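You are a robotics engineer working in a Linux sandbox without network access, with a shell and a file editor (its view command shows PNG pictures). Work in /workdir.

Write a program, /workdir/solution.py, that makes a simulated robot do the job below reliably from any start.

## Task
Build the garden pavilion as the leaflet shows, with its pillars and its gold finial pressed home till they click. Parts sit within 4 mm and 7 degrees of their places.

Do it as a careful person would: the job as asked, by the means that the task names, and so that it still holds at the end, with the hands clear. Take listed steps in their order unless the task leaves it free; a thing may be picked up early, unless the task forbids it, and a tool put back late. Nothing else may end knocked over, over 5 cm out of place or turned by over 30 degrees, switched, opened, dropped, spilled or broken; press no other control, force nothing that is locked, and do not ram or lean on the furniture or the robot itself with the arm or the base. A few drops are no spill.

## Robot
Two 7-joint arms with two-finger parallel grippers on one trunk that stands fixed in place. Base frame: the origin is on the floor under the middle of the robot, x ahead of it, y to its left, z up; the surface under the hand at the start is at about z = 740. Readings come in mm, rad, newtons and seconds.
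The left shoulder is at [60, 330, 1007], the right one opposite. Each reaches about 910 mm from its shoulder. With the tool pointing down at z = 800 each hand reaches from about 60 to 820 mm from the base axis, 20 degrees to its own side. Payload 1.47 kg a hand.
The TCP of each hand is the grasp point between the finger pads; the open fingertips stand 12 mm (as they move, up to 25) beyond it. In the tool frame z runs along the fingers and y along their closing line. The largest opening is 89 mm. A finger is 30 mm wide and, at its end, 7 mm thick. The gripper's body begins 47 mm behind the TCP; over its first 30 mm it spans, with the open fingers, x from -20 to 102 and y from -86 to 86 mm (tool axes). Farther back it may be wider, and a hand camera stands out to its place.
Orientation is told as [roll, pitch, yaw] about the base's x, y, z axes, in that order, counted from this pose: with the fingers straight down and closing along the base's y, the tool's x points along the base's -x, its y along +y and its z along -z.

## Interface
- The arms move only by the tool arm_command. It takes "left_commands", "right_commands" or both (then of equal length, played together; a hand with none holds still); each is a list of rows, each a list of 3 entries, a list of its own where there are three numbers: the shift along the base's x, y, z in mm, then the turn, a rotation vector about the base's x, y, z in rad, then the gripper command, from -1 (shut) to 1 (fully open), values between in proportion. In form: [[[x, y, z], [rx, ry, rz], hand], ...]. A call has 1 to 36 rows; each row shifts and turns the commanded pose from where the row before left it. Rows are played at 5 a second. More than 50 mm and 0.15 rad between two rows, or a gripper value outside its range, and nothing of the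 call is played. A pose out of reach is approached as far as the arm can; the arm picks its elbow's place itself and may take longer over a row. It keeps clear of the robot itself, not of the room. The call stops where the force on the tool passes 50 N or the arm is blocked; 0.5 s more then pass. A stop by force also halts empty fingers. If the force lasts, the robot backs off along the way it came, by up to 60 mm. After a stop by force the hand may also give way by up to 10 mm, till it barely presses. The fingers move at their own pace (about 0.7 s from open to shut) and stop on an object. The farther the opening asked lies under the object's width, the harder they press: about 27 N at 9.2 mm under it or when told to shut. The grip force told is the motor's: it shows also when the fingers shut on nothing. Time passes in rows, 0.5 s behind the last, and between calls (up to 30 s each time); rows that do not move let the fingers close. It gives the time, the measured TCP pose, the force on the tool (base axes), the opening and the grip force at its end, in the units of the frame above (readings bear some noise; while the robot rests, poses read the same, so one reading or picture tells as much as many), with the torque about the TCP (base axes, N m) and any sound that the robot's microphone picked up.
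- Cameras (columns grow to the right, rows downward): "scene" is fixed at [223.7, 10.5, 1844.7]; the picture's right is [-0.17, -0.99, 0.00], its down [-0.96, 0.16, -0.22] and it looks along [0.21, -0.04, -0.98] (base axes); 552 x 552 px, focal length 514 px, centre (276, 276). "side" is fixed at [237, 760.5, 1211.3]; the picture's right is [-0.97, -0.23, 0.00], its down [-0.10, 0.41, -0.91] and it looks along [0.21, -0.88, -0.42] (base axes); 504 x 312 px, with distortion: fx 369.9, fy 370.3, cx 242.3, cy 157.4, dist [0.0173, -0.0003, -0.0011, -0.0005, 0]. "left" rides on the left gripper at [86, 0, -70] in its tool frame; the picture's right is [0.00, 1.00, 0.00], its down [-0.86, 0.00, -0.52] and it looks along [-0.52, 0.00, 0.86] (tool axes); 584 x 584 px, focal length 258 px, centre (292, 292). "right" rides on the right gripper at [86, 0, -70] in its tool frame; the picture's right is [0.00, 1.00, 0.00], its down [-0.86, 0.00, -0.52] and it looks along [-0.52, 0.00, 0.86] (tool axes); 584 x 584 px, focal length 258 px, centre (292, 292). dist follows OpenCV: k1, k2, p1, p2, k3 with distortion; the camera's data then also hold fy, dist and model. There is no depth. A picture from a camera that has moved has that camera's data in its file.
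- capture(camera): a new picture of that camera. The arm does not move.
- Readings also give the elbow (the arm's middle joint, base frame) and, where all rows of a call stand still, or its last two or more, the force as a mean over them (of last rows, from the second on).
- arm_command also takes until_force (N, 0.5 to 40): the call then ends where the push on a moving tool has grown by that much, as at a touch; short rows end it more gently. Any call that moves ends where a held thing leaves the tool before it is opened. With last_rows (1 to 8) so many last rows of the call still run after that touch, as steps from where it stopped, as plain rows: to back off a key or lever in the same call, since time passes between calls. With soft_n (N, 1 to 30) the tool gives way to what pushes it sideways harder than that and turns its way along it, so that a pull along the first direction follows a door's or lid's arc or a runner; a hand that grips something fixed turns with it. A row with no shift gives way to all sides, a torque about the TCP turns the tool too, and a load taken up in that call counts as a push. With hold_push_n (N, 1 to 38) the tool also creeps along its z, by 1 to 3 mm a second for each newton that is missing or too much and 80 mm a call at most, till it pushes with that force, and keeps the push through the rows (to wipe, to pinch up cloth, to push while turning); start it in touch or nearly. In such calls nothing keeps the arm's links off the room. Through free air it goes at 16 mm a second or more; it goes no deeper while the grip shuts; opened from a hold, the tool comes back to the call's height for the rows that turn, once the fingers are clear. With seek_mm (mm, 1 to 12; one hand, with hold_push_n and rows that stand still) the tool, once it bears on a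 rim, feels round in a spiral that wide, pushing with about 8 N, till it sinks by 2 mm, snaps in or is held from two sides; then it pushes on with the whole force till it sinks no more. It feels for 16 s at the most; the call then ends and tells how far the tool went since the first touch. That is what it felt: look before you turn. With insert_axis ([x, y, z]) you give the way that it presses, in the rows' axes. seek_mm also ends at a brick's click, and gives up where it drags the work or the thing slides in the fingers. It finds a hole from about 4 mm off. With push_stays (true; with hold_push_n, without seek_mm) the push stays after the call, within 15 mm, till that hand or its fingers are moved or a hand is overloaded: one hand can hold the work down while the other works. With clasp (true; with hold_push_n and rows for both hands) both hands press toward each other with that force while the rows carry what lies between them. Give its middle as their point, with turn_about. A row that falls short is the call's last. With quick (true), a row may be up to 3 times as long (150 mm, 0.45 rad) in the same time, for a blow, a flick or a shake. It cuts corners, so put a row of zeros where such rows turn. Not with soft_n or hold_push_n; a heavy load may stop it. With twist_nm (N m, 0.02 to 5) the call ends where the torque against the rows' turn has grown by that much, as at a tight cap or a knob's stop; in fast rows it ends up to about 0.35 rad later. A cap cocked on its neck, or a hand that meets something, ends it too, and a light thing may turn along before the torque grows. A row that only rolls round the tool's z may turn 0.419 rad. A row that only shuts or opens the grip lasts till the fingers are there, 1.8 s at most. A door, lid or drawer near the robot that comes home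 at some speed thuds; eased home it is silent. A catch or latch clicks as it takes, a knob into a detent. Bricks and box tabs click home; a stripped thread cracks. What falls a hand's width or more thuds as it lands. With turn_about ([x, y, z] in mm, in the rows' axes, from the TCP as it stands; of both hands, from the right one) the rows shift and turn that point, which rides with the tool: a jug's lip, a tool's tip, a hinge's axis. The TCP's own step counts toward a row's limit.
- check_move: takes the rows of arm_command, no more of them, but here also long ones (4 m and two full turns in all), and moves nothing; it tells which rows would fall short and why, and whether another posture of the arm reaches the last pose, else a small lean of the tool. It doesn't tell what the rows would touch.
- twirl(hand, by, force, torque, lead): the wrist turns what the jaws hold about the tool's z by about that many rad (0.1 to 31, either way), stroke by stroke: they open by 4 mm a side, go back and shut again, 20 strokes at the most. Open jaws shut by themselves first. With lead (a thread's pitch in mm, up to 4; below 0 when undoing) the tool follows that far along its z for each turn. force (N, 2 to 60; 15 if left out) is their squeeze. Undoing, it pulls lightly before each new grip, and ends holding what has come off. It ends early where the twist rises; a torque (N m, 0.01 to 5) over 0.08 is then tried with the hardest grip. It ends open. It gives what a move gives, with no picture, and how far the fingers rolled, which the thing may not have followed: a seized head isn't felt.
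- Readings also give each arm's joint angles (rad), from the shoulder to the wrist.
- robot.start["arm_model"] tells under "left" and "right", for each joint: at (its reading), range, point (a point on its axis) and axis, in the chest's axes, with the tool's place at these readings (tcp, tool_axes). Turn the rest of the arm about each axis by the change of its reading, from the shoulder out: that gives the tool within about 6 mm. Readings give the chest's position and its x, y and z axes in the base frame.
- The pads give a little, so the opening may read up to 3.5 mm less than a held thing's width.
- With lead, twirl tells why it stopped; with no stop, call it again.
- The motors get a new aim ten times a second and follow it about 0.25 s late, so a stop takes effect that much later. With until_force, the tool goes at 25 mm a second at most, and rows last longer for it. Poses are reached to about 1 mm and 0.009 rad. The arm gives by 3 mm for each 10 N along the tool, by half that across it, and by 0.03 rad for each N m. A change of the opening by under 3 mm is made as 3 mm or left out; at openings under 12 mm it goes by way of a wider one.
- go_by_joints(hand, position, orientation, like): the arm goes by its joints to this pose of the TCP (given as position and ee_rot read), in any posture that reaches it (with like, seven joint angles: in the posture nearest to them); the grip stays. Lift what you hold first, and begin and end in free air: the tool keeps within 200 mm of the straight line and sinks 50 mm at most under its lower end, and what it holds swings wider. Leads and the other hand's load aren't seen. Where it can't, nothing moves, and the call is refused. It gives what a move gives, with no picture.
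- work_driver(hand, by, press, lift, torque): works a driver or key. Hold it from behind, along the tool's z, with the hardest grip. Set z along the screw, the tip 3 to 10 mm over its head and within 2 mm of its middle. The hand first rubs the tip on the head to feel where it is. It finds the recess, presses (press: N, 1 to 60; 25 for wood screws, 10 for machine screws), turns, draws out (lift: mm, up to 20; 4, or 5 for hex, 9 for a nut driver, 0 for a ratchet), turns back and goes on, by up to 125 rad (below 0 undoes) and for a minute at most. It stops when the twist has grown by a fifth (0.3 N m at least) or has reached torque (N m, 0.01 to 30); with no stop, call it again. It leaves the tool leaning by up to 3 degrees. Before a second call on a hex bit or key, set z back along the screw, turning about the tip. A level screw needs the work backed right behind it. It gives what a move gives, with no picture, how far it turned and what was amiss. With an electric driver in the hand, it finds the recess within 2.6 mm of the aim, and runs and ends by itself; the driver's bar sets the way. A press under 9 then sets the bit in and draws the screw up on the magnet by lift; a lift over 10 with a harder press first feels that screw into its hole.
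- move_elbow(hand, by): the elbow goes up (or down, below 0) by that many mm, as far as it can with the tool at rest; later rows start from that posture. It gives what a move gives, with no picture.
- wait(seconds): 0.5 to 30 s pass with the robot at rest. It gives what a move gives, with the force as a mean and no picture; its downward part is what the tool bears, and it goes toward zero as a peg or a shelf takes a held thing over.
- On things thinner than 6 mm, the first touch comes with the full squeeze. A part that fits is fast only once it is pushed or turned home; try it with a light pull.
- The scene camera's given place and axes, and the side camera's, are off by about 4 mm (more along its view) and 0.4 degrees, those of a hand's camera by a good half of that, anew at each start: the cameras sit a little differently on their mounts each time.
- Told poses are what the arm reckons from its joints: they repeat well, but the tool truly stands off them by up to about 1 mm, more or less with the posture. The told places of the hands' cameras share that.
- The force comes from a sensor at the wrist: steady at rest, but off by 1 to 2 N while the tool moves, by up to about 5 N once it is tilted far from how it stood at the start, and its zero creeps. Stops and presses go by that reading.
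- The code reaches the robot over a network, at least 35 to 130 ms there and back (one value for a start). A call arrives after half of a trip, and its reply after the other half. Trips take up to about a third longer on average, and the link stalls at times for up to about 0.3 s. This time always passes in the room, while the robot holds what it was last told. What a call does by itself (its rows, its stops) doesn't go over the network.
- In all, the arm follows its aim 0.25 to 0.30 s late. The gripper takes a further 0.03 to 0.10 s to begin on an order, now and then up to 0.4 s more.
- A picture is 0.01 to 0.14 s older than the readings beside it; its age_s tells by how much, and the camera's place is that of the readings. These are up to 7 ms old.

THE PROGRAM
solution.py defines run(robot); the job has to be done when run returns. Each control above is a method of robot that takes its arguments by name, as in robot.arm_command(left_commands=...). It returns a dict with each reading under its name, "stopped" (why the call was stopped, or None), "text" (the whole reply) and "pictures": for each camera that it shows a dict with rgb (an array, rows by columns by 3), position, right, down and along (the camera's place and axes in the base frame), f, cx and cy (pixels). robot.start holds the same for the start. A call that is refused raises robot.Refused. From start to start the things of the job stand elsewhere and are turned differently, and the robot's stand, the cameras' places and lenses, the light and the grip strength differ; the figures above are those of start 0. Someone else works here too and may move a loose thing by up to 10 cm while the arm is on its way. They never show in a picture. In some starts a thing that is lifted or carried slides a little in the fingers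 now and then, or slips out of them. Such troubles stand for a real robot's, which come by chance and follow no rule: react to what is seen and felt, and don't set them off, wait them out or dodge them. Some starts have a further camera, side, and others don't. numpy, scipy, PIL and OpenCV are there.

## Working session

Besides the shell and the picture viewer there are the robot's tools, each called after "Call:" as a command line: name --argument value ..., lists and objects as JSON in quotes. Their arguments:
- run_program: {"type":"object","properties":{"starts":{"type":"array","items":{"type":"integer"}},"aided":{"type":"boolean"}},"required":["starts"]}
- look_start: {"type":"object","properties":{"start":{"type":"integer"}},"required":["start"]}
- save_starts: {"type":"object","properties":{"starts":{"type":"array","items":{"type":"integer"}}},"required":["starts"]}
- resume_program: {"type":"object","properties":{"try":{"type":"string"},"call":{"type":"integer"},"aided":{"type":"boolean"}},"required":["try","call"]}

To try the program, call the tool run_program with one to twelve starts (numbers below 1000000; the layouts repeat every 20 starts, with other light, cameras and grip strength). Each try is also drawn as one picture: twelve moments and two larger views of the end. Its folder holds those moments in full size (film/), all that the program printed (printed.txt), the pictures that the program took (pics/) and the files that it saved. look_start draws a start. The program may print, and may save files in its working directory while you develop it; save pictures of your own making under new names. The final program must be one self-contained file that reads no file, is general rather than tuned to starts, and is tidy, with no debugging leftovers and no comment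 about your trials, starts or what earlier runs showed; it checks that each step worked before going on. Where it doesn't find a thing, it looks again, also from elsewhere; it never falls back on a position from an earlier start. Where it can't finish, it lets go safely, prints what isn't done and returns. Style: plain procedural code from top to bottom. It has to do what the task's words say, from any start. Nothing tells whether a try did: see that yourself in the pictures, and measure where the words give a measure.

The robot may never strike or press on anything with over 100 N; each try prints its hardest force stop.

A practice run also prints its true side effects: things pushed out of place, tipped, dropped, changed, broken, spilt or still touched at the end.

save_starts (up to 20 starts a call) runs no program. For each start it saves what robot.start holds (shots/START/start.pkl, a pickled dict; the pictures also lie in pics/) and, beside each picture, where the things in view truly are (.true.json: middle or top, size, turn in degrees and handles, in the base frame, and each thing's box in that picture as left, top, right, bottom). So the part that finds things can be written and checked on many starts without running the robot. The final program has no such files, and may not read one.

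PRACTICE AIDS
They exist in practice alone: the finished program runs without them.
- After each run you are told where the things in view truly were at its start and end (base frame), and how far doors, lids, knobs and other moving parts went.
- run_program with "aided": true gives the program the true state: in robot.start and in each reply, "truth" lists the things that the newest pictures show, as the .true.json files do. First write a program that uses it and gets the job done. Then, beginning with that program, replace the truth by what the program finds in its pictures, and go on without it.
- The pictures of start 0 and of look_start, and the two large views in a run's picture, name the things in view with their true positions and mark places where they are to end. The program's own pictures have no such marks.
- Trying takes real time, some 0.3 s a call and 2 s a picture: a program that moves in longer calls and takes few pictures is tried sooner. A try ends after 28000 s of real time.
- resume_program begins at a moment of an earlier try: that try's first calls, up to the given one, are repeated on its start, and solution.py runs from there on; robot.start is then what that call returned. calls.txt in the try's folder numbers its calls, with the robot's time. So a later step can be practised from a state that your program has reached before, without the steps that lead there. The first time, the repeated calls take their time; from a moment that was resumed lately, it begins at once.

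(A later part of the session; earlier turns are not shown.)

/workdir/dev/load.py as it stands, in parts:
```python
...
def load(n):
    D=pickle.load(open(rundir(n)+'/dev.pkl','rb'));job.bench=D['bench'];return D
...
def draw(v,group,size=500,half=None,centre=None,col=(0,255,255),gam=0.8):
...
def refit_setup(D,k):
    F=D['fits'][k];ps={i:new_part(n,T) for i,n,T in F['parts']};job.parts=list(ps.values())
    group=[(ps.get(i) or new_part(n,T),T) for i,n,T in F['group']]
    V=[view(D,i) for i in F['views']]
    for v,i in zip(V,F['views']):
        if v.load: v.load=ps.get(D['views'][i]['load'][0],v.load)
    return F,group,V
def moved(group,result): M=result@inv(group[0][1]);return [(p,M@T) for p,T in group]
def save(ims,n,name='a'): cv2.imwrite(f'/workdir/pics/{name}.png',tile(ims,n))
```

Call:
run_program --starts '[10,22,35,25]'

```text
start 10: the program ran to its end; ended at 1192 s after 788 calls; force stops 0; side effects: none; picture: runs/015_start10/film.png
truly, at the start (base frame, mm): stone terrace middle [369.0, -116.0, 755.0], turned -176.0 degrees; tiny round table middle [291.0, 43.0, 760.0], turned -89.0 degrees; gold capital middle [295.0, 270.0, 752.0], turned -104.0 degrees; gold capital middle [290.0, 201.0, 752.0], turned -89.0 degrees; gold capital middle [290.0, 149.0, 752.0], turned -89.0 degrees; gold capital middle [291.0, 97.0, 752.0], turned -89.0 degrees; lattice railing middle [407.0, 263.0, 763.0], turned 1.0 degrees; lattice railing middle [408.0, 225.0, 763.0], turned 1.0 degrees; lattice railing middle [408.0, 187.0, 763.0], turned 1.0 degrees; blue beam middle [408.0, 149.0, 751.0], turned 1.0 degrees; blue beam middle [409.0, 73.0, 751.0], turned 1.0 degrees; green beam middle [409.0, 111.0, 751.0], turned 1.0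 degrees; green beam middle [409.0, 35.0, 751.0], turned 1.0 degrees; large roof middle [462.0, -460.0, 778.0], turned -88.0 degrees; window storey middle [310.0, -488.0, 761.0], turned -88.0 degrees; small roof middle [316.0, -345.0, 776.0], turned -88.0 degrees
truly, at the end (base frame, mm): stone terrace middle [369.0, -116.0, 755.0], turned -176.0 degrees; tiny round table middle [370.0, -127.0, 778.0], turned 60.0 degrees; gold capital middle [323.0, -181.0, 855.0], turned 4.0 degrees; gold capital middle [417.0, -75.0, 855.0], turned 28.0 degrees; gold capital middle [423.0, -175.0, 855.0], turned 27.0 degrees; gold capital middle [317.0, -82.0, 855.0], turned 116.0 degrees; lattice railing middle [373.0, -178.0, 781.0], turned -176.0 degrees; lattice railing middle [419.0, -125.0, 781.0], turned 94.0 degrees; lattice railing middle [320.0, -132.0, 781.0], turned 94.0 degrees; blue beam middle [320.0, -131.0, 866.0], turned 94.0 degrees; blue beam middle [420.0, -125.0, 866.0], turned 94.0 degrees; green beam middle [373.0, -178.0, 877.0], turned -176.0 degrees; green beam middle [367.0, -78.0, 877.0], turned -176.0 degrees; large roof middle [371.0, -128.0, 896.0], turned 4.0 degrees; window storey middle [371.0, -128.0, 928.0], turned 4.0 degrees; small roof middle [371.0, -128.0, 964.0], turned 4.0 degrees
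Setback: nothing bears the table
Setback: the capital is no longer where it was
The pavilion is built.

start 22: the program ran to its end; ended at 1132 s after 793 calls; force stops 0; side effects: none; picture: runs/015_start22/film.png
truly, at the start (base frame, mm): stone terrace middle [613.0, -79.0, 755.0], turned 84.0 degrees; tiny round table middle [497.0, 100.0, 760.0], turned -90.0 degrees; gold capital middle [602.0, 396.0, 746.0], turned -58.0 degrees; gold capital middle [497.0, 258.0, 752.0], turned -90.0 degrees; gold capital middle [497.0, 206.0, 752.0], turned -90.0 degrees; gold capital middle [497.0, 154.0, 752.0], turned -90.0 degrees; lattice railing middle [615.0, 319.0, 763.0], turned 0.0 degrees; lattice railing middle [615.0, 281.0, 763.0], turned 0.0 degrees; lattice railing middle [615.0, 243.0, 763.0], turned 0.0 degrees; blue beam middle [615.0, 205.0, 751.0], turned 0.0 degrees; blue beam middle [615.0, 129.0, 751.0], turned 0.0 degrees; green beam middle [615.0, 167.0, 751.0], turned 0.0 degrees; green beam middle [615.0, 91.0, 751.0], turned 0.0 degrees; large roof middle [666.0, -397.0, 778.0], turned -90.0 degrees; window storey middle [500.0, -456.0, 761.0], turned -15.0 degrees; small roof middle [525.0, -276.0, 776.0], turned -90.0 degrees
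truly, at the end (base frame, mm): stone terrace middle [613.0, -79.0, 755.0], turned 84.0 degrees; tiny round table middle [602.0, -77.0, 778.0], turned -146.0 degrees; gold capital middle [557.0, -23.0, 855.0], turned -73.0 degrees; gold capital middle [647.0, -132.0, 855.0], turned -141.0 degrees; gold capital middle [656.0, -33.0, 855.0], turned -140.0 degrees; lattice railing middle [597.0, -128.0, 781.0], turned -5.0 degrees; lattice railing middle [607.0, -28.0, 781.0], turned -6.0 degrees; lattice railing middle [552.0, -73.0, 781.0], turned 84.0 degrees; blue beam middle [607.0, -28.0, 866.0], turned -6.0 degrees; blue beam middle [596.0, -128.0, 866.0], turned -6.0 degrees; green beam middle [552.0, -73.0, 877.0], turned 84.0 degrees; green beam middle [651.0, -83.0, 877.0], turned 84.0 degrees; large roof middle [601.0, -78.0, 896.0], turned -96.0 degrees; window storey middle [602.0, -78.0, 928.0], turned -6.0 degrees; small roof middle [602.0, -78.0, 964.0], turned -96.0 degrees; red pillar middle [646.0, -132.0, 817.0], turned -78.0 degrees
The pavilion is built.

start 35: the program ran to its end; ended at 2447 s after 1696 calls; force stops 0; side effects: none; picture: runs/015_start35/film.png
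truly, at the start (base frame, mm): stone terrace middle [563.0, -78.0, 755.0], turned -70.0 degrees; tiny round table middle [397.0, 100.0, 760.0], turned -90.0 degrees; gold capital middle [545.0, 387.0, 746.0], turned -118.0 degrees; gold capital middle [397.0, 258.0, 752.0], turned -90.0 degrees; gold capital middle [397.0, 206.0, 752.0], turned -90.0 degrees; gold capital middle [397.0, 154.0, 752.0], turned -90.0 degrees; lattice railing middle [515.0, 319.0, 763.0], turned 0.0 degrees; lattice railing middle [515.0, 281.0, 763.0], turned 0.0 degrees; lattice railing middle [515.0, 243.0, 763.0], turned 0.0 degrees; blue beam middle [515.0, 205.0, 751.0], turned 0.0 degrees; blue beam middle [515.0, 129.0, 751.0], turned 0.0 degrees; green beam middle [515.0, 167.0, 751.0], turned 0.0 degrees; green beam middle [515.0, 91.0, 751.0], turned 0.0 degrees; large roof middle [575.0, -415.0, 778.0], turned -94.0 degrees; window storey middle [393.0, -453.0, 761.0], turned -103.0 degrees; small roof middle [441.0, -286.0, 776.0], turned -94.0 degrees
truly, at the end (base frame, mm): stone terrace middle [563.0, -78.0, 755.0], turned -70.0 degrees; tiny round table middle [575.0, -75.0, 778.0], turned 148.0 degrees; gold capital middle [546.0, 385.0, 746.0], turned -127.0 degrees; gold capital middle [510.0, -44.0, 855.0], turned 51.0 degrees; gold capital middle [545.0, -138.0, 855.0], turned 44.0 degrees; gold capital middle [604.0, -10.0, 855.0], turned 42.0 degrees; lattice railing middle [622.0, -57.0, 781.0], turned -70.0 degrees; lattice railing middle [557.0, -27.0, 781.0], turned -160.0 degrees; lattice railing middle [592.0, -121.0, 781.0], turned -160.0 degrees; blue beam middle [515.0, 205.0, 751.0], turned 0.0 degrees; blue beam middle [515.0, 129.0, 751.0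], turned 0.0 degrees; green beam middle [515.0, 167.0, 751.0], turned 0.0 degrees; green beam middle [515.0, 91.0, 751.0], turned 0.0 degrees; large roof middle [575.0, -415.0, 778.0], turned -94.0 degrees; window storey middle [393.0, -453.0, 761.0], turned -103.0 degrees; small roof middle [441.0, -286.0, 776.0], turned -94.0 degrees
Setback: the pillar does not go into its place
Setback: the railing does not go into its place
Setback: nothing bears the capital
Setback: nothing bears the capital
Setback: nothing bears the capital
Setback: nothing bears the capital
Setback: nothing bears the capital
Setback: nothing bears the capital
Setback: nothing bears the capital
Setback: nothing bears the capital
Setback: nothing bears the capital
Setback: nothing bears the capital
Setback: nothing bears the capital
Setback: nothing bears the capital
Not done: 1 x capital not built in; 2 x blue beam not built in; 2 x green beam not built in; 1 x large roof not built in; 1 x window storey not built in; 1 x small roof not built in; 1 x finial not built in

start 25: the program ran to its end; ended at 1263 s after 866 calls; force stops 0; side effects: none; picture: runs/015_start25/film.png
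truly, at the start (base frame, mm): stone terrace middle [557.0, -156.0, 755.0], turned 89.0 degrees; tiny round table middle [397.0, 0.0, 760.0], turned -90.0 degrees; gold capital middle [479.0, 320.0, 746.0], turned 86.0 degrees; gold capital middle [397.0, 158.0, 752.0], turned -90.0 degrees; gold capital middle [397.0, 106.0, 752.0], turned -90.0 degrees; gold capital middle [397.0, 54.0, 752.0], turned -90.0 degrees; lattice railing middle [515.0, 219.0, 763.0], turned 0.0 degrees; lattice railing middle [515.0, 181.0, 763.0], turned 0.0 degrees; lattice railing middle [515.0, 143.0, 763.0], turned 0.0 degrees; blue beam middle [515.0, 105.0, 751.0], turned 0.0 degrees; blue beam middle [515.0, 29.0, 751.0], turned 0.0 degrees; green beam middle [515.0, 67.0, 751.0], turned 0.0 degrees; green beam middle [515.0, -9.0, 751.0], turned 0.0 degrees; large roof middle [553.0, -493.0, 778.0], turned -89.0 degrees; window storey middle [392.0, -559.0, 761.0], turned 83.0 degrees; small roof middle [409.0, -375.0, 776.0], turned -89.0 degrees
truly, at the end (base frame, mm): stone terrace middle [557.0, -157.0, 755.0], turned 89.0 degrees; tiny round table middle [545.0, -156.0, 778.0], turned -137.0 degrees; gold capital middle [493.0, -206.0, 855.0], turned 83.0 degrees; gold capital middle [593.0, -208.0, 855.0], turned -159.0 degrees; gold capital middle [596.0, -108.0, 855.0], turned -144.0 degrees; gold capital middle [497.0, -105.0, 855.0], turned -135.0 degrees; lattice railing middle [495.0, -155.0, 781.0], turned 89.0 degrees; lattice railing middle [544.0, -206.0, 781.0], turned -1.0 degrees; lattice railing middle [546.0, -106.0, 781.0], turned -1.0 degrees; blue beam middle [544.0, -207.0, 866.0], turned -1.0 degrees; blue beam middle [547.0, -106.0, 866.0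], turned -1.0 degrees; green beam middle [495.0, -155.0, 877.0], turned 89.0 degrees; green beam middle [595.0, -157.0, 877.0], turned 89.0 degrees; large roof middle [546.0, -156.0, 896.0], turned -91.0 degrees; window storey middle [546.0, -156.0, 928.0], turned 89.0 degrees; small roof middle [545.0, -156.0, 964.0], turned -91.0 degrees
Setback: the capital is no longer where it was
The pavilion is built.
```

```bash
cd /workdir; for s in 10 22 25 35; do echo "--- $s"; ./sm 15.$s 0 900 | cut -c1-330; done
```

```text
--- 10

[64] table left 0.073  | h-5.0 | [91] TROUBLE nothing bears the table | [98] NOTE set down -5.713 | [109] NOTE inspect 0.929 [0.23 0.03 0.4] [0.03 -0.02 0.09] | 
[109] table left 0.102  | h-0.6 | 
[134] pillar left 0.052  | h0.9 | True 14.7N | 
[164] pillar left 0.037  | h1.1 | True 15.3N | 
[195] pillar left 0.051  | h2.0 | True 15.N | 
[230] pillar left 0.017  | h1.1 | True 14.9N | 
[264] railing left 1.319  | [283] load [0.7 0.96 0.97 0.97] [-0.01 0.85 2.7 0.03 0.27 -0.29] SLID | h17.2 | h-0.1 | 
[297] railing left 1.201  | h17.7 | h0.0 | 
[337] railing left 1.177  | h17.1 | h1.4 | 
[383] capital left 0.136  | [387] REFUSED it found no way there; nothing moved | h0.7 | 
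[411] capital left 0.136  | [415] REFUSED it found no way there; nothing moved | h1.3 | 
[440] capital left 0.137  | [447] TROUBLE the capital is no longer where it was | [456] NOTE inspect 0.878 [0.22 -0.21 0.24] [0.03 -0.03 0.] | [456] search capital [290.74 98.28 751.] | [465] found capital 0.927 [290.4 97.27 745.05] 3 NOTE | 
[465] capital left 0.954 [3. 1. -0. -0.] | h0.0 | 
[490] capital left 0.139  | h0.9 | 
[517] blue beam left 0.66  | h0.3 | 
[544] blue beam left 0.659  | h0.5 | 
[572] green beam left 0.307  | h1.1 | 
[600] green beam left 0.291  | h0.4 | 
[628] large roof right 0.707  | h-0.0 | 
[658] window storey right 0.352  | h-1.0 | 
[688] small roof right 0.091  | h1.5 | 
[713] finial right 0.922  | h2.4 | False 18.8N | True 16.3N | [785] NOTE inspect 0.756 [0.46 0.11 -0.62] [-0.1 -0.1 -0.54] | [788] real 1260.023 cpu 126.189 | 
--- 22

[63] table right 0.681  | h-0.4 | 
[100] pillar left 4.886 [15. 0. 15. 0.] | h1.0 | True 14.9N | 
[144] pillar left 2.06 [7. 0. 7. 0.] | h1.6 | True 15.8N | 
[177] pillar left 1.758 [7. 0. 7. 0.] | h1.5 | True 14.6N | 
[219] pillar left 2.454 [7. 0. 7. -0.] | h1.3 | True 15.5N | 
[250] railing left 8.184 [7. 0. 7. 0.] | h17.5 | h1.5 | 
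[286] railing left 1.973  | h17.2 | h-0.2 | 
[326] railing left 1.397  | h16.1 | h-0.8 | 
[367] capital right 2.166  | h0.5 | 
[406] capital right 1.692  | h0.2 | 
[440] capital left 1.949  | h0.3 | 
[472] capital left 0.139  | h-0.2 | 
[499] blue beam left 5.311 [7. 0. 7. -0.] | h0.2 | 
[525] blue beam left 1.231  | h0.3 | 
[556] green beam right 3.064  | h0.6 | 
[595] green beam left 0.844  | h0.6 | 
[624] large roof right 0.696  | h-0.0 | 
[662] window storey right 0.304  | h-0.8 | 
[689] small roof right 0.172  | h1.1 | 
[719] finial right 1.185  | h1.9 | False 12.1N | True 15.8N | [789] NOTE inspect 0.735 [-0.08 -0.91 -0.65] [-0.14 -0.03 -0.] | [793] real 1165.004 cpu 128.348 | 
--- 25

[60] table right 0.683  | h-0.1 | 
[88] pillar right 0.758  | h0.7 | True 14.5N | 
[118] pillar right 2.118 [7. 0. 8. -0.] | h0.9 | True 13.6N | 
[158] pillar right 3.778 [15. 0. 15. 0.] | h1.0 | True 14.8N | 
[200] pillar left 0.624  | h0.8 | True 15.7N | 
[246] railing left 1.949  | [262] load [0.52 0.8 0.85 0.8] [-0.13 0.68 4.7 0. 0.2 -0.36] SLID | h17.8 | h0.4 | 
[278] railing right 1.86  | h16.1 | h0.2 | 
[326] railing right 2.28  | h84.9 | [-0.4 0.]h18.1 | [-0.4 0.]h0.5 | 
[376] capital right 0.128  | h0.5 | 
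[408] capital right 0.139  | [414] TROUBLE the capital is no longer where it was | [423] NOTE inspect 0.712 [0.33 0.58 0.45] [-0.01 -0.02 -0.07] | [423] search capital [396.86 158.29 751.86] | [432] found capital 0.907 [397.68 157.67 745.13] 1 NOTE | 
[432] capital right 0.122  | h33.1 | [-0.2 0.]h34.9 | [-0.6 0.]h35.0 | [-0.8 0.]h35.0 | [-0.6 -0.6]h35.2 | [0.4 0.8]h22.8 | [0.4 0.8]f6 h2.1 | 
[504] capital right 0.147  | h0.6 | 
[531] capital left 3.757 [7. 0. 7. -0.] | h0.1 | 
[570] blue beam right 1.259  | h0.3 | 
[611] blue beam right 0.929  | h0.3 | 
[639] green beam right 0.413  | h0.7 | 
[664] green beam right 0.386  | h0.3 | 
[690] large roof right 0.08  | h-0.2 | 
[716] window storey right 0.317  | h12.5 | [-0.2 0.2]h-0.8 | 
[767] small roof right 0.071  | h0.9 | 
[799] finial right 0.921  | h2.2 | False 19.4N | True 14.3N | [863] NOTE inspect 0.591 [-0.88 -0.7 -0.93] [-0.08 0.02 0.07] | [866] real 1387.212 cpu 171.463 | 
--- 35

[62] table left 0.087  | h-0.2 | 
[97] pillar left 3.168 [15. 0. 15. 0.] | h12.9 | h12.5 | h12.6 | h12.7 | h12.6 | h12.5 | h12.7 | h12.8 | h12.7 | h12.2 | h12.7 | h12.7 | h12.6 | h12.6 | [347] TROUBLE the pillar does not go into its place | [355] NOTE set down -0.109 | [371] NOTE inspect 0.9 [1.99 0.79 -1.18] [0.02 0.01 0.07] | 
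[371] pillar right 3.201 [15. 0. 15. -0.] | h1.1 | True 16.1N | 
[410] pillar left 1.808  | h1.8 | True 15.9N | 
[454] pillar left 0.028  | h1.4 | True 16.N | 
[496] pillar left 0.033  | h0.7 | True 15.4N | 
[531] railing left 8.812 [7. 0. 7. 0.] | h85.9 | h85.9 | h86.0 | h86.1 | h85.9 | h85.8 | h85.4 | h85.9 | h85.6 | h86.5 | h85.7 | h85.4 | h85.5 | h85.9 | [793] TROUBLE the railing does not go into its place | [801] NOTE set down 0.348 | [815] NOTE inspect 0.872 [1.91 0.9 -1.43] [0.07 -0.03 0.08] | 
[815] railing right 9.227 [7. 0. 8. -0.] | h16.8 | h0.2 | 
[853] railing left 5.227  | h16.4 | h0.7 | 
[891] railing left 1.265  | 
```

```bash
cd /workdir && W=230 ./lg 15.35 113 140 all; grep "^\[13[0-2]\]     \." runs/015_start35/log.txt | sed -E 's/.* j /j /'; ./sm 15.35 900 1200 | cut -c1-250
```

```text
[113] . l 8 t 166.2 [632.3 297. 997.5] err [0. 0.8 -0.1] [1. 2. 1.] F [-0.1 -0.3 0.1] w 14.8 
[114] . l 0 sag -10 side 8 t 168.1 [624.5 145. 997.2] err [0.1 -0. -0.4] [-0. -0. 1.] F [0.3 -0.4 -0.5] w 14.8 
[115] . l 0 sag 0 side 16 t 169.9 [595.9 6. 998.2] err [-0.1 -0.3 0.7] [2. 4. 2.] F [0.6 0.3 -0.3] w 14.8 
[116] . l 4 t 171.4 [616.6 -5.3 922.2] err [0.1 0.8 -0.7] [2. -2. -3.] F [0.4 0.2 -0.2] w 14.8 
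[117] load [0.73 0.73 0.74 0.73] [-0.15 -1.07 -0.05 -0.4 -0.23 -0.3] 
[117] building 0.883 [0.27 -0.08 -0.13] [-0.1 -0.29 0.22] 855
[118] . l 0 sag 0 side 1 t 173.1 [589.3 -62.2 913.9] err [1.6 1.6 1.] [1. 1. 3.] F [0.3 1. -0.1] w 14.8 
[119] load [0.66 0.66 0.67 0.66] [-0.11 -1.04 -0.08 -0.43 -0.17 -0.33] 
[119] building 0.86 [-0.36 -0.22 -0.31] [-0.06 -0.16 -0.61] 681
[119] line up 52.865 [35.64 55.32] 0.0
[120] . l 21 {'until_force': 4} t 175.3 [595. -72.6 903.3] err [-45.2 31. 31.2] [1. 0. -0.] F [0.6 0.3 -0.4] w 14.8 
[121] load [0.66 0.66 0.66 0.66] [-0.1 -1.05 -0.15 -0.4 -0.23 -0.3] 
[121] building 0.909 [0.09 0.14 -0.07] [-0.12 -0.13 0.62] 707
[121] line up 44.273 [29.54 45.21] 0.0
[122] . l 17 {'until_force': 4} t 177.1 [597.5 -72.7 901.1] err [-42.9 30.7 29.1] [-2. -3. -0.] F [0.5 0.2 0.] w 14.8 
[123] load [0.65 0.66 0.66 0.66] [-0.09 -1.05 -0.11 -0.38 -0.22 -0.29] 
[123] building 0.908 [0.18 0.13 -0.24] [0.03 -0.11 -0.52] 715
[123] line up 41.039 [28.54 42.99] -0.0
[124] . l 16 {'until_force': 4} t 178.7 [599.8 -73.4 898.5] err [-40.7 30. 26.7] [-6. -9. 2.] F [0.5 0.3 -0.1] w 14.8 
[125] load [0.71 0.7 0.7 0.7] [-0.06 -1.05 -0.18 -0.33 -0.22 -0.25] 
[125] building 0.896 [-0.1 0.08 0.24] [-0.17 -0.19 -0.17] 719
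[125] line up 38.536 [27.14 41.24] -0.0
[126] . l 16 {'until_force': 4} t 180.6 [600.4 -74.7 893.5] err [-40. 28.6 21.5] [-8. -11. 2.] F [0.5 0.3 -0.3] w 14.8 
[127] load [0.69 0.7 0.69 0.69] [-0.12 -1.01 -0.03 -0.37 -0.19 -0.28] 
[127] building 0.883 [0.02 -0.13 -0.08] [-0.01 -0.11 0.22] 718
[127] line up 33.262 [26.48 39.72] -0.0
[128] . l 15 {'until_force': 4} t 182.2 [601.7 -74.9 891.] err [-38.7 28.5 19.] [-7. -10. 4.] F [0.4 0.1 0.] w 14.8 
[129] load [0.71 0.71 0.7 0.7] [-0.12 -1.04 -0.08 -0.35 -0.2 -0.26] 
[129] building 0.884 [0.08 0. -0.01] [0.14 -0.03 -0.21] 722
[129] line up 31.319 [25.7 39.14] -0.0
[130] . l 14 {'until_force': 4} t 183.8 [601.2 -75. 889.9] err [-39.2 28.4 17.9] [-8. -11. 4.] F [0.6 0.3 0.2] w 14.8 
[131] . l 36 {'until_force': 3} t 189.7 [601.8 -75.2 860.9] err [0.6 -0.2 16.4] [0. 0. 0.] F [0.7 0.1 0.7] w 14.8 STOP 27 changed by as much as was asked; the comma 
[131] lowered [0. 0.] 3 12.915 [25.38 38.77] [0.7 0.1 0.7]
[132] load [0.69 0.68 0.68 0.69] [-0.08 -1.07 -0.1 -0.26 -0.18 -0.2] 
[132] building 0.904 [-0.21 0.02 0.23] [0.39 -0.02 0.97] 716
[133] . l 4 t 191.9 [601.3 -75.8 869.1] err [-0.4 -0.4 0.3] [0. -2. -2.] F [0.5 0.3 -0.3] w 14.8 
[134] load [0.7 0.71 0.7 0.7] [-0.09 -1.09 -0.03 -0.24 -0.16 -0.19] 
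[134] building 0.868 [0.32 0.02 -0.08] [-0.01 -0.03 -0.23] 723
[134] line up 8.733 [26.09 38.26] -0.0
[135] . l 26 {'until_force': 4} t 193.8 [604.5 -77.6 867.8] err [-36.1 25.8 2.4] [-9. -10. 2.] F [0.6 0.3 -0.3] w 14.8 
[136] load [0.7 0.7 0.71 0.71] [-0.06 -1.03 -0.17 -0.29 -0.2 -0.22] 
[136] building 0.896 [0.13 0.12 0.06] [0.23 -0.18 -0.46] 725
[136] line up 8.117 [23.94 35.6] -0.0
[137] . l 24 {'until_force': 4} t 195.4 [605. -77.7 867.3] err [-35.7 25.7 2.6] [-1. -13. 0.] F [0.9 0. -0.1] w 14.8 
[138] load [0.73 0.72 0.73 0.73] [-0.02 -1.02 -0.18 -0.3 -0.23 -0.23] 
[138] building 0.908 [0.07 0.14 0.05] [0.04 0.14 -0.03] 726
[138] line up 7.28 [23.32 35.71] -0.0
[139] . l 24 {'until_force': 4} t 197.1 [606.3 -78.2 867.4] err [-34.6 25. 3.5] [-5. -18. 3.] F [0.8 0. -0.3] w 14.8 
[140] load [0.74 0.74 0.75 0.74] [-0.13 -1.04 -0.03 -0.29 -0.21 -0.22] 
[140] building 0.911 [-0.33 -0.08 -0.25] [0.02 -0.05 0.36] 733
[140] line up 6.746 [21.99 34.35] -0.0
j [ 0.5  1.2  0.3  0.4 -0.1  1.7 -2.2]  
j [ 0.5  1.1  0.3  0.6 -0.   1.5 -2.2] stopped in row 27 (left hand): the force on the tool changed by as much as was asked; the comma 
[906] load [0.54 0.87 0.88 0.84] [-0.01 -0.02 3.45 0.09 -0.37 -0.22] SLID | h16.8 | h0.3 | 
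[922] capital right 0.715  | h0.6 | 
[964] capital right 0.161  | h0.3 | 
[994] capital right 0.73  | h0.3 | 
[1020] capital left 5.496 [15. 0. 15. -0.] | h-7.6 | [1055] TROUBLE nothing bears the capital | [1062] NOTE set down 0.008 | [1076] NOTE inspect 0.853 [2.11 1.06 -1.11] [0.11 -0.03 0.11] | 
[1076] capital left 5.467 [15. 0. 15. 0.] | h-6.5 | [1111] TROUBLE nothing bears the capital | [1118] NOTE set down 0.154 | [1132] NOTE inspect 0.866 [2. 1.08 -1.4] [0.14 -0.03 0.1] | 
[1132] capital left 5.458 [15. 0. 15. 0.] | h-6.8 | [1167] TROUBLE nothing bears the capital | [1174] NOTE set down 0.114 | [1188] NOTE inspect 0.873 [1.95 1.03 -1.16] [0.14 -0.05 0.03] | 
[1188] capital left 5.711 [15. 0. 15. 0.] | 
```

```bash
cd /workdir && ./lg 15.10 64 98 all | grep -v building; ./lg 15.10 440 447; ./lg 15.25 408 414; ./lg 15.10 738 760 all | grep -v -e building -e under
```

```text
[64] found table 0.876 [291.58 44.11 744.72] 0 
[64] found blue beam 0.931 [409.23 74.14 744.85] 0 
[64] found blue beam 0.95 [408.44 150.24 745.19] 0 
[64] found green beam 0.939 [409.63 36.02 744.58] 0 
[64] found green beam 0.96 [408.79 112.21 745.02] 0 
[64] found pillar 0.76 [529.09 61.11 756.94] 0 
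[64] found pillar 0.781 [528.67 121.12 757.46] 0 
[64] found pillar 0.703 [528.21 181.17 756.39] 0 
[64] found railing 0.832 [408. 188.08 744.94] 1 
[64] found railing 0.838 [407.68 226.31 745.28] 0 
[64] found pillar 0.789 [527.72 241.49 757.73] 0 
[64] found railing 0.828 [407.39 264.11 745.53] 0 
[64] found capital 0.957 [290.99 98.1 745.15] 0 
[64] found capital 0.954 [290.46 150.11 745.44] 0 
[64] found capital 0.962 [289.85 202.19 745.49] 0 
[64] found capital 0.902 [294.97 271.21 745.51] 0 
[64] ===== table left 0.073 
[65] . l 2 t 103.5 [329.3 220.3 938.2] err [0.2 0.3 0.3] [-1. -2. 0.] F [0. -0.5 0.3] w 44.0 
[66] . l 0 sag 0 side 6 t 105.8 [286. 162.8 887.4] err [-0.3 -0. -0.2] [-2. 2. 0.] F [-0.3 -0.3 0.2] w 44.0 
[67] . l 0 sag -0 side 4 t 107.8 [243.3 104.3 836.7] err [-0.1 -1. -0.2] [4. 1. -3.] F [-0.2 -0.3 0.1] w 44.0 
[68] pick look table 1.0 1.0 [291.26 43.81 744.16] [-0.28 -0.15 -0.56] 0.077
[69] . l 0 sag 0 side 15 t 109.8 [291.9 43.2 820.1] err [0.7 -0.7 -0.2] [0. 3. -5.] F [0.1 -0.3 0.1] w 44.0 
[70] pick look table 0.72 0.932 [290.89 43.81 744.26] [-0.37 0.01 0.1] 0.642
[71] . l 5 {'until_force': 4} t 111.7 [290.5 43.6 808.1] err [-0.7 -0.2 0.3] [-1. -5. 6.] F [-0.2 -0.5 0.3] w 44.0 
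[72] . l 9 {'until_force': 4} t 114.1 [290.7 43.7 776.2] err [-0.5 -0.1 -0.2] [1. -4. -3.] F [-0.3 -0.6 0.2] w 44.0 
[73] . l 2 t 115.6 [290.8 43.6 776.3] err [0.1 -0.1 0.1] [0. 0. 0.] F [-0.2 -0.4 0.4] w 33.2 
[74] load [0.75 0.76 0.75 0.75] [0.19 0.3 -0.79 0.42 0.14 -0.] 
[75] . l 6 t 117.7 [290.7 43.7 792.] err [0.1 0.2 -0.4] [-1. -2. 2.] F [-0.2 -0.4 -0.2] w 33.2 
[76] . l 3 t 119.0 [291.1 43.6 825.2] err [0.4 -0.1 0.2] [-2. 6. 2.] F [-0.1 -0.6 0.1] w 33.2 
[77] . l 0 sag -2 side 1 t 121.4 [332.4 -81.8 839.2] err [0.4 -0.9 0.1] [-2. -2. -4.] F [-0.3 -0.3 -0.1] w 32.7 
[78] . l 0 sag 0 side 8 t 123.9 [373. -206.4 885.9] err [-0.3 -0.8 -0.3] [0. 3. -3.] F [-0.1 -0.4 -0.2] w 32.7 
[79] load [0.48 0.48 0.44 0.44] [0.03 0.46 0.62 -0. -0.14 0.01] 
[80] . l 0 sag -1 side 5 t 125.7 [368.5 -127.6 827.8] err [-0.3 -0. 0.6] [-2. 3. -2.] F [-0.3 -0.8 0.] w 32.7 
[81] load [0.32 0.32 0.32 0.32] [0.06 0.47 0.63 -0.04 -0.07 0.] 
[81] line up 25.218 [0.41 -0.3] 0.0
[82] . l 5 {'until_force': 4} t 127.8 [368.9 -128.5 813.6] err [0.5 -0.8 -0.8] [-1. -4. 0.] F [-0.3 -0.6 0.2] w 32.7 
[83] load [0.35 0.36 0.39 0.39] [0.08 0.41 0.64 0.11 -0.04 0.] 
[83] line up 11.423 [-0.7 0.45] 0.0
[84] . l 3 {'until_force': 4} t 129.6 [368.1 -127.1 810.7] err [-0.7 0.5 0.2] [0. -4. 0.] F [-0.2 -0.6 0.1] w 32.7 
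[85] load [0.38 0.38 0.38 0.38] [0.05 0.44 0.63 0.02 -0.09 0.] 
[85] line up 8.087 [0.55 -0.38] 0.0
[86] . l 3 {'until_force': 4} t 131.3 [369.3 -128.2 807.] err [0.8 -0.6 -0.] [-8. 4. -0.] F [-0.2 -0.4 0.] w 32.7 
[87] load [0.39 0.38 0.37 0.38] [0.07 0.33 0.62 0.26 -0.06 0.] 
[87] line up 4.554 [-0.8 0.61] 0.0
[88] . l 3 t 132.9 [368.4 -127.4 817.6] err [-0.2 0.2 0.1] [2. -5. 0.] F [0.1 -0.6 -0.2] w 32.7 
[89] . l 3 {'until_force': 4} t 134.2 [368.4 -127.3 814.1] err [-0.2 0.3 0.1] [2. -5. 2.] F [-0.1 -0.5 -0.1] w 32.7 
[90] load [0.37 0.37 0.38 0.38] [0.1 0.43 0.71 0.06 0.12 -0.] 
[90] line up 11.55 [0.3 -0.19] -0.0
[91] . l 21 {'until_force': 3} t 139.4 [368.5 -128. 790.3] err [0.2 -0.5 0.9] [-2. -2. 0.] F [-0.2 -0.6 0.] w 32.7 
[91] lowered [0. 0.] 3 -5.05 [-0.29 0.04] [-0.2 -0.6 0.]
[91] TROUBLE nothing bears the table
[92] . l 3 t 140.7 [368.5 -127.5 827.5] err [0. 0.5 0.1] [-2. 7. 1.] F [-0.2 -0.4 -0.1] w 32.7 
[93] . l 0 sag 0 side 3 t 142.9 [329.9 -42. 827.3] err [0.1 0. -0.1] [-0. 0. -2.] F [-0.2 -0.4 0.1] w 32.7 
[94] . l 0 sag -1 side 1 t 145.2 [291.2 43.8 820.6] err [0. -0.1 0.3] [1. -0. 4.] F [0. -0.5 0.1] w 32.7 
[95] . l 2 t 146.2 [291.4 43.5 811.4] err [0.2 -0.4 -0.3] [1. -0. -5.] F [-0.1 -0.4 -0.1] w 32.7 
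[96] load [0.37 0.38 0.39 0.39] [0.07 0.5 0.61 -0.02 -0.1 0.] 
[97] . l 6 {'until_force': 4} t 148.4 [291.4 43.6 794.3] err [0.2 -0.3 -0.6] [-0. -0. 3.] F [0.1 -0.4 0.1] w 32.7 
[98] . l 17 {'until_force': 3} t 151.8 [291.4 43.6 771.2] err [0.2 -0.3 8.3] [-0. -0. 3.] F [0.2 -0.3 0.2] w 32.7 STOP 14 changed by as much as was asked; the comma 
[98] NOTE set down -5.713
[440] building 0.73 [-0.06 0.25 0.] [-0.32 1.07 0.17] 999
[440] check capital 0.87 0.842 [0.21 -0.63 0.09] 0.023
[440] ===== capital left 0.137 
[445] pick look capital 1.0 0.401 [290.74 98.28 745.] [-0.23 0.2 -0.15] 0.017
[447] pick look capital 0.348 0.934 [290.68 98.24 745.09] [-0.06 -0.04 0.09] 0.185
[447] TROUBLE the capital is no longer where it was
[408] building 0.685 [-0.25 -0.24 -0.23] [0.55 0.62 1.76] 1445
[408] check capital 0.914 0.995 [0.15 -0.16 0.61] 0.01
[408] ===== capital right 0.139 
[412] pick look capital 1.0 0.821 [396.86 158.29 745.86] [0.65 0.59 -0.82] 0.022
[414] pick look capital 0.262 0.993 [396.88 158.27 745.48] [0.02 -0.02 -0.39] 0.069
[414] TROUBLE the capital is no longer where it was
[738] . r 3 {'until_force': 4} t 1123.6 [372.2 -127.7 1031.6] err [0.7 0.1 0.9] [4. 1. -2.] F [0.6 0.6 -0.1] w 18.9 
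[739] load [0.8 0.8 0.8 0.81] [0.05 -0.37 -0.14 -0.22 -0.08 0.] 
[739] line up 12.229 [-0.03 0.68] 0.0
[740] . r 3 {'until_force': 4} t 1125.8 [371.2 -128.4 1027.7] err [-0.4 -0.5 -0.2] [-3. -1. 7.] F [0.5 0.7 -0.1] w 18.9 
[741] load [0.75 0.76 0.77 0.77] [0.05 -0.37 -0.14 -0.29 -0.11 0.] 
[741] line up 8.601 [-0.34 -0.42] -0.0
[742] . r 3 {'until_force': 4} t 1127.9 [372. -127.8 1024.1] err [0.5 0.3 -0.1] [-4. -2. -2.] F [0.7 0.7 -0.2] w 18.9 
[743] . r 16 {'until_force': 3} t 1130.6 [372. -127.4 1014.5] err [0. 0.4 8.4] [0. 0. 0.] F [0.6 0.5 0.3] w 18.9 STOP 10 changed by as much as was asked; the comm 
[743] lowered [0. 0.] 3 2.404 [0.53 0.61] [0.6 0.5 0.3]
[744] . r 2 t 1131.6 [372.2 -127.2 1014.4] err [0.2 0.2 1.9] [0. -1. 0.] F [0. 0.2 3.5] w 18.9 
[745] . r 2 t 1132.7 [372. -127.4 1014.3] err [0. 0. 1.9] [4. -5. -0.] F [0.9 0.8 5.7] w 18.9 
[746] . r 2 t 1133.7 [372.1 -127.4 1014.2] err [0.1 0. 1.9] [4. -7. -0.] F [0.2 0.5 9.1] w 18.9 
[747] . r 2 t 1134.8 [372.4 -127.3 1013.9] err [0.4 0.1 1.7] [2. 4. 0.] F [-0.6 0.2 12.] w 18.9 
[748] . r 2 t 1135.8 [372.2 -126.8 1012.6] err [0.2 0.6 0.7] [-4. -5. 0.] F [0.8 0.2 11.9] w 18.9 
[749] . r 2 t 1136.8 [372.3 -127.6 1010.6] err [0.3 -0.2 0.] [5. 0. 0.] F [0.9 0.9 12.] w 18.9 
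[750] . r 2 t 1137.9 [372.4 -127.3 1010.3] err [0.4 0.1 1.7] [2. -1. -0.] F [0. -0.3 15.2] w 18.9 
[751] . r 2 t 1139.0 [372.6 -126.8 1010.] err [0.6 0.6 1.7] [-7. -3. 1.] F [-1.2 0.4 18.1] w 18.4 
[752] . r 2 t 1140.0 [372.5 -127.1 1009.] err [0.5 0.3 1.] [2. 0. 1.] F [0.1 0. 18.8] w 18.4 
[752] pressed False [0.1 0. 18.8] 5.5
[753] . r 4 t 1141.6 [371.9 -127.3 1009.7] err [-0.1 0.1 0.7] [3. 0. 1.] F [0.2 0.2 2.4] w 18.4 
[754] . r 2 t 1142.8 [371.4 -127.7 1009.1] err [-0.5 -0.4 -0.6] [1. -3. 1.] F [0.5 0.6 -0.2] w 29.2 
[755] . r 7 t 1144.9 [371.2 -128.2 1064.3] err [-0.2 -0.5 0.2] [0. 0. 0.] F [0.8 0.8 -0.1] w 29.2 
[757] . r 0 sag 0 side 3 t 1147.3 [376.5 -205.1 1094.2] err [-0.2 1.1 0.1] [-2. -1. 1.] F [0.6 0.6 -0.1] w 29.2 
[758] check finial 0.88 0.992 [0.1 0.5 2.74] 0.042
[759] . r 0 sag 0 side 3 t 1150.8 [306.7 -171.7 1114.6] err [0.2 -0.4 0.] [1. -2. 4.] F [0.5 0.6 -0.1] w 29.2 
```

```bash
cd /workdir && cat > /tmp/v.py <<'EOF'
from dev.load import *
ims=[]
def one(run,c,name,half=0,cen=None):
    D=load(run);vi=min(range(len(D['views'])),key=lambda i:abs(D['views'][i]['call']-c))
    ks=[k for k,F in enumerate(D['fits']) if F['views'][-1]==vi and F['group'][0][1].startswith(name)]
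    F,g,V=refit_setup(D,ks[0]);g=moved(g,F['result']);ims.append(draw(V[-1],g,420,half or None,cen,gam=.6))
one('15.10',74,'table',90,(292,215));one('15.10',83,'table',90,(292,215));one('15.10',96,'table',90,(292,215))
one('15.10',447,'capital');one('15.25',414,'capital');one('15.25',108,'pillar',150,(292,200))
save(ims,3)
EOF
python3 -c "exec(open('/tmp/v.py').read())"; ./lg 15.25 432 500 | grep -v -e building | cut -c1-150 | head -50
```

```text
[432] found capital 0.907 [397.68 157.67 745.13] 1 NOTE
[432] ===== capital right 0.122 
[436] pick look capital 1.0 0.832 [397.8 157.19 745.] [0.14 -0.36 -0.14] 0.023
[438] pick look capital 0.787 1.0 [397.7 157.24 745.23] [-0.1 0.05 0.24] 0.181
[442] load [0.57 0.58 0.58 0.58] [-0.27 0.06 -2.3 0.06 0.21 -0.] 
[448] load [0.84 0.85 0.84 0.84] [-0.39 -0.06 -2.21 -0.16 0.33 0.] 
[448] under pillar 0.672 [-0.06 0.09 -0.] [-49.94 49.91 24.] 0.155
[450] load [0.83 0.84 0.86 0.86] [-0.41 -0.06 -2.15 -0.09 0.37 0.] 
[450] under pillar 0.713 [-0.04 0.04 0.] [-49.9 49.87 24.] 0.125
[450] line up 25.538 [0.05 -0.61] -0.0
[452] load [0.83 0.83 0.85 0.87] [-0.36 -0.1 -2.12 -0.21 0.48 -0.] 
[452] under pillar 0.752 [-0.02 -0.01 0.01] [-49.88 49.88 24.01] 0.126
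[452] line up 11.609 [-0.42 0.47] -0.0
[454] load [0.86 0.88 0.88 0.88] [-0.4 -0.04 -2.14 -0.11 0.43 -0.] 
[454] under pillar 0.745 [-0.02 0.04 0.] [-49.86 49.85 24.01] 0.168
[454] line up 7.506 [0.4 -0.15] 0.0
[456] load [0.84 0.87 0.9 0.9] [-0.42 0.03 -2.1 -0.25 0.45 -0.] 
[456] under pillar 0.726 [-0.03 0.03 0.01] [-49.83 49.82 24.02] 0.19
[456] line up 4.896 [-0.11 0.57] 0.0
[459] load [0.84 0.85 0.9 0.89] [-0.38 -0.13 -2.11 -0.13 0.41 -0.] 
[459] under pillar 0.716 [-0.02 -0. 0.] [-49.81 49.82 24.02] 0.214
[459] line up 11.029 [0.01 -0.25] 0.0
[460] lowered [0. 0.] 3 33.13 [0.48 0.05] [-0.1 -0.3 0.]
[461] load [0.86 0.87 0.9 0.9] [-0.43 0.01 -2.11 -0.26 0.49 -0.] 
[461] under pillar 0.759 [-0.02 0.02 0.01] [-49.78 49.8 24.03] 0.235
[463] load [0.86 0.87 0.88 0.88] [-0.41 -0.09 -2.1 -0.04 0.49 -0.] 
[463] under pillar 0.745 [-0.01 -0. 0.] [-49.78 49.8 24.03] 0.225
[463] line up 8.73 [0.49 -0.65] 0.0
[465] load [0.88 0.88 0.9 0.9] [-0.42 -0.12 -2.09 -0.11 0.46 -0.] 
[465] under pillar 0.733 [-0.01 0.02 0.] [-49.77 49.78 24.04] 0.232
[465] line up 5.099 [-0.13 0.16] -0.0
[466] lowered [-0.2 0.] 3 34.999 [0.17 0.17] [-0.7 -0.2 0.3]
[467] load [0.86 0.88 0.88 0.88] [-0.44 -0.07 -2.09 -0.12 0.5 -0.] 
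[467] under pillar 0.754 [-0.01 0.01 0.] [-49.75 49.77 24.04] 0.262
[469] load [0.85 0.86 0.87 0.88] [-0.38 -0.11 -2.12 -0.13 0.45 0.] 
[469] under pillar 0.742 [-0.02 -0.01 0.] [-49.73 49.79 24.04] 0.269
[469] line up 8.99 [0.36 0.07] -0.0
[470] lowered [-0.6 0.] 3 35.063 [0.72 -0.21] [-0.5 -0.2 0.4]
[471] load [0.86 0.87 0.9 0.9] [-0.45 -0.03 -2.1 -0.24 0.5 0.] 
[471] under pillar 0.777 [-0. 0.01 0.] [-49.73 49.78 24.04] 0.298
[473] load [0.84 0.85 0.87 0.87] [-0.38 -0.09 -2.1 -0.13 0.48 -0.] 
[473] under pillar 0.729 [-0.02 -0.02 0.] [-49.71 49.8 24.05] 0.292
[473] line up 9.01 [1.02 -0.14] -0.0
[475] load [0.84 0.85 0.87 0.86] [-0.4 -0.02 -2.12 -0.12 0.42 -0.] 
[475] under pillar 0.688 [-0.11 -0.03 0.] [-49.61 49.83 24.05] 0.312
[475] line up 5.444 [-0.01 0.51] 0.0
[478] load [0.82 0.82 0.84 0.84] [-0.35 -0.05 -2.13 -0.17 0.45 0.] 
[478] under pillar 0.712 [-0.05 -0.04 0.01] [-49.56 49.88 24.06] 0.277
[478] line up 10.965 [-0.1 -0.43] 0.0
[480] load [0.83 0.87 0.87 0.87] [-0.41 -0.07 -2.1 -0.11 0.49 -0.] 
```

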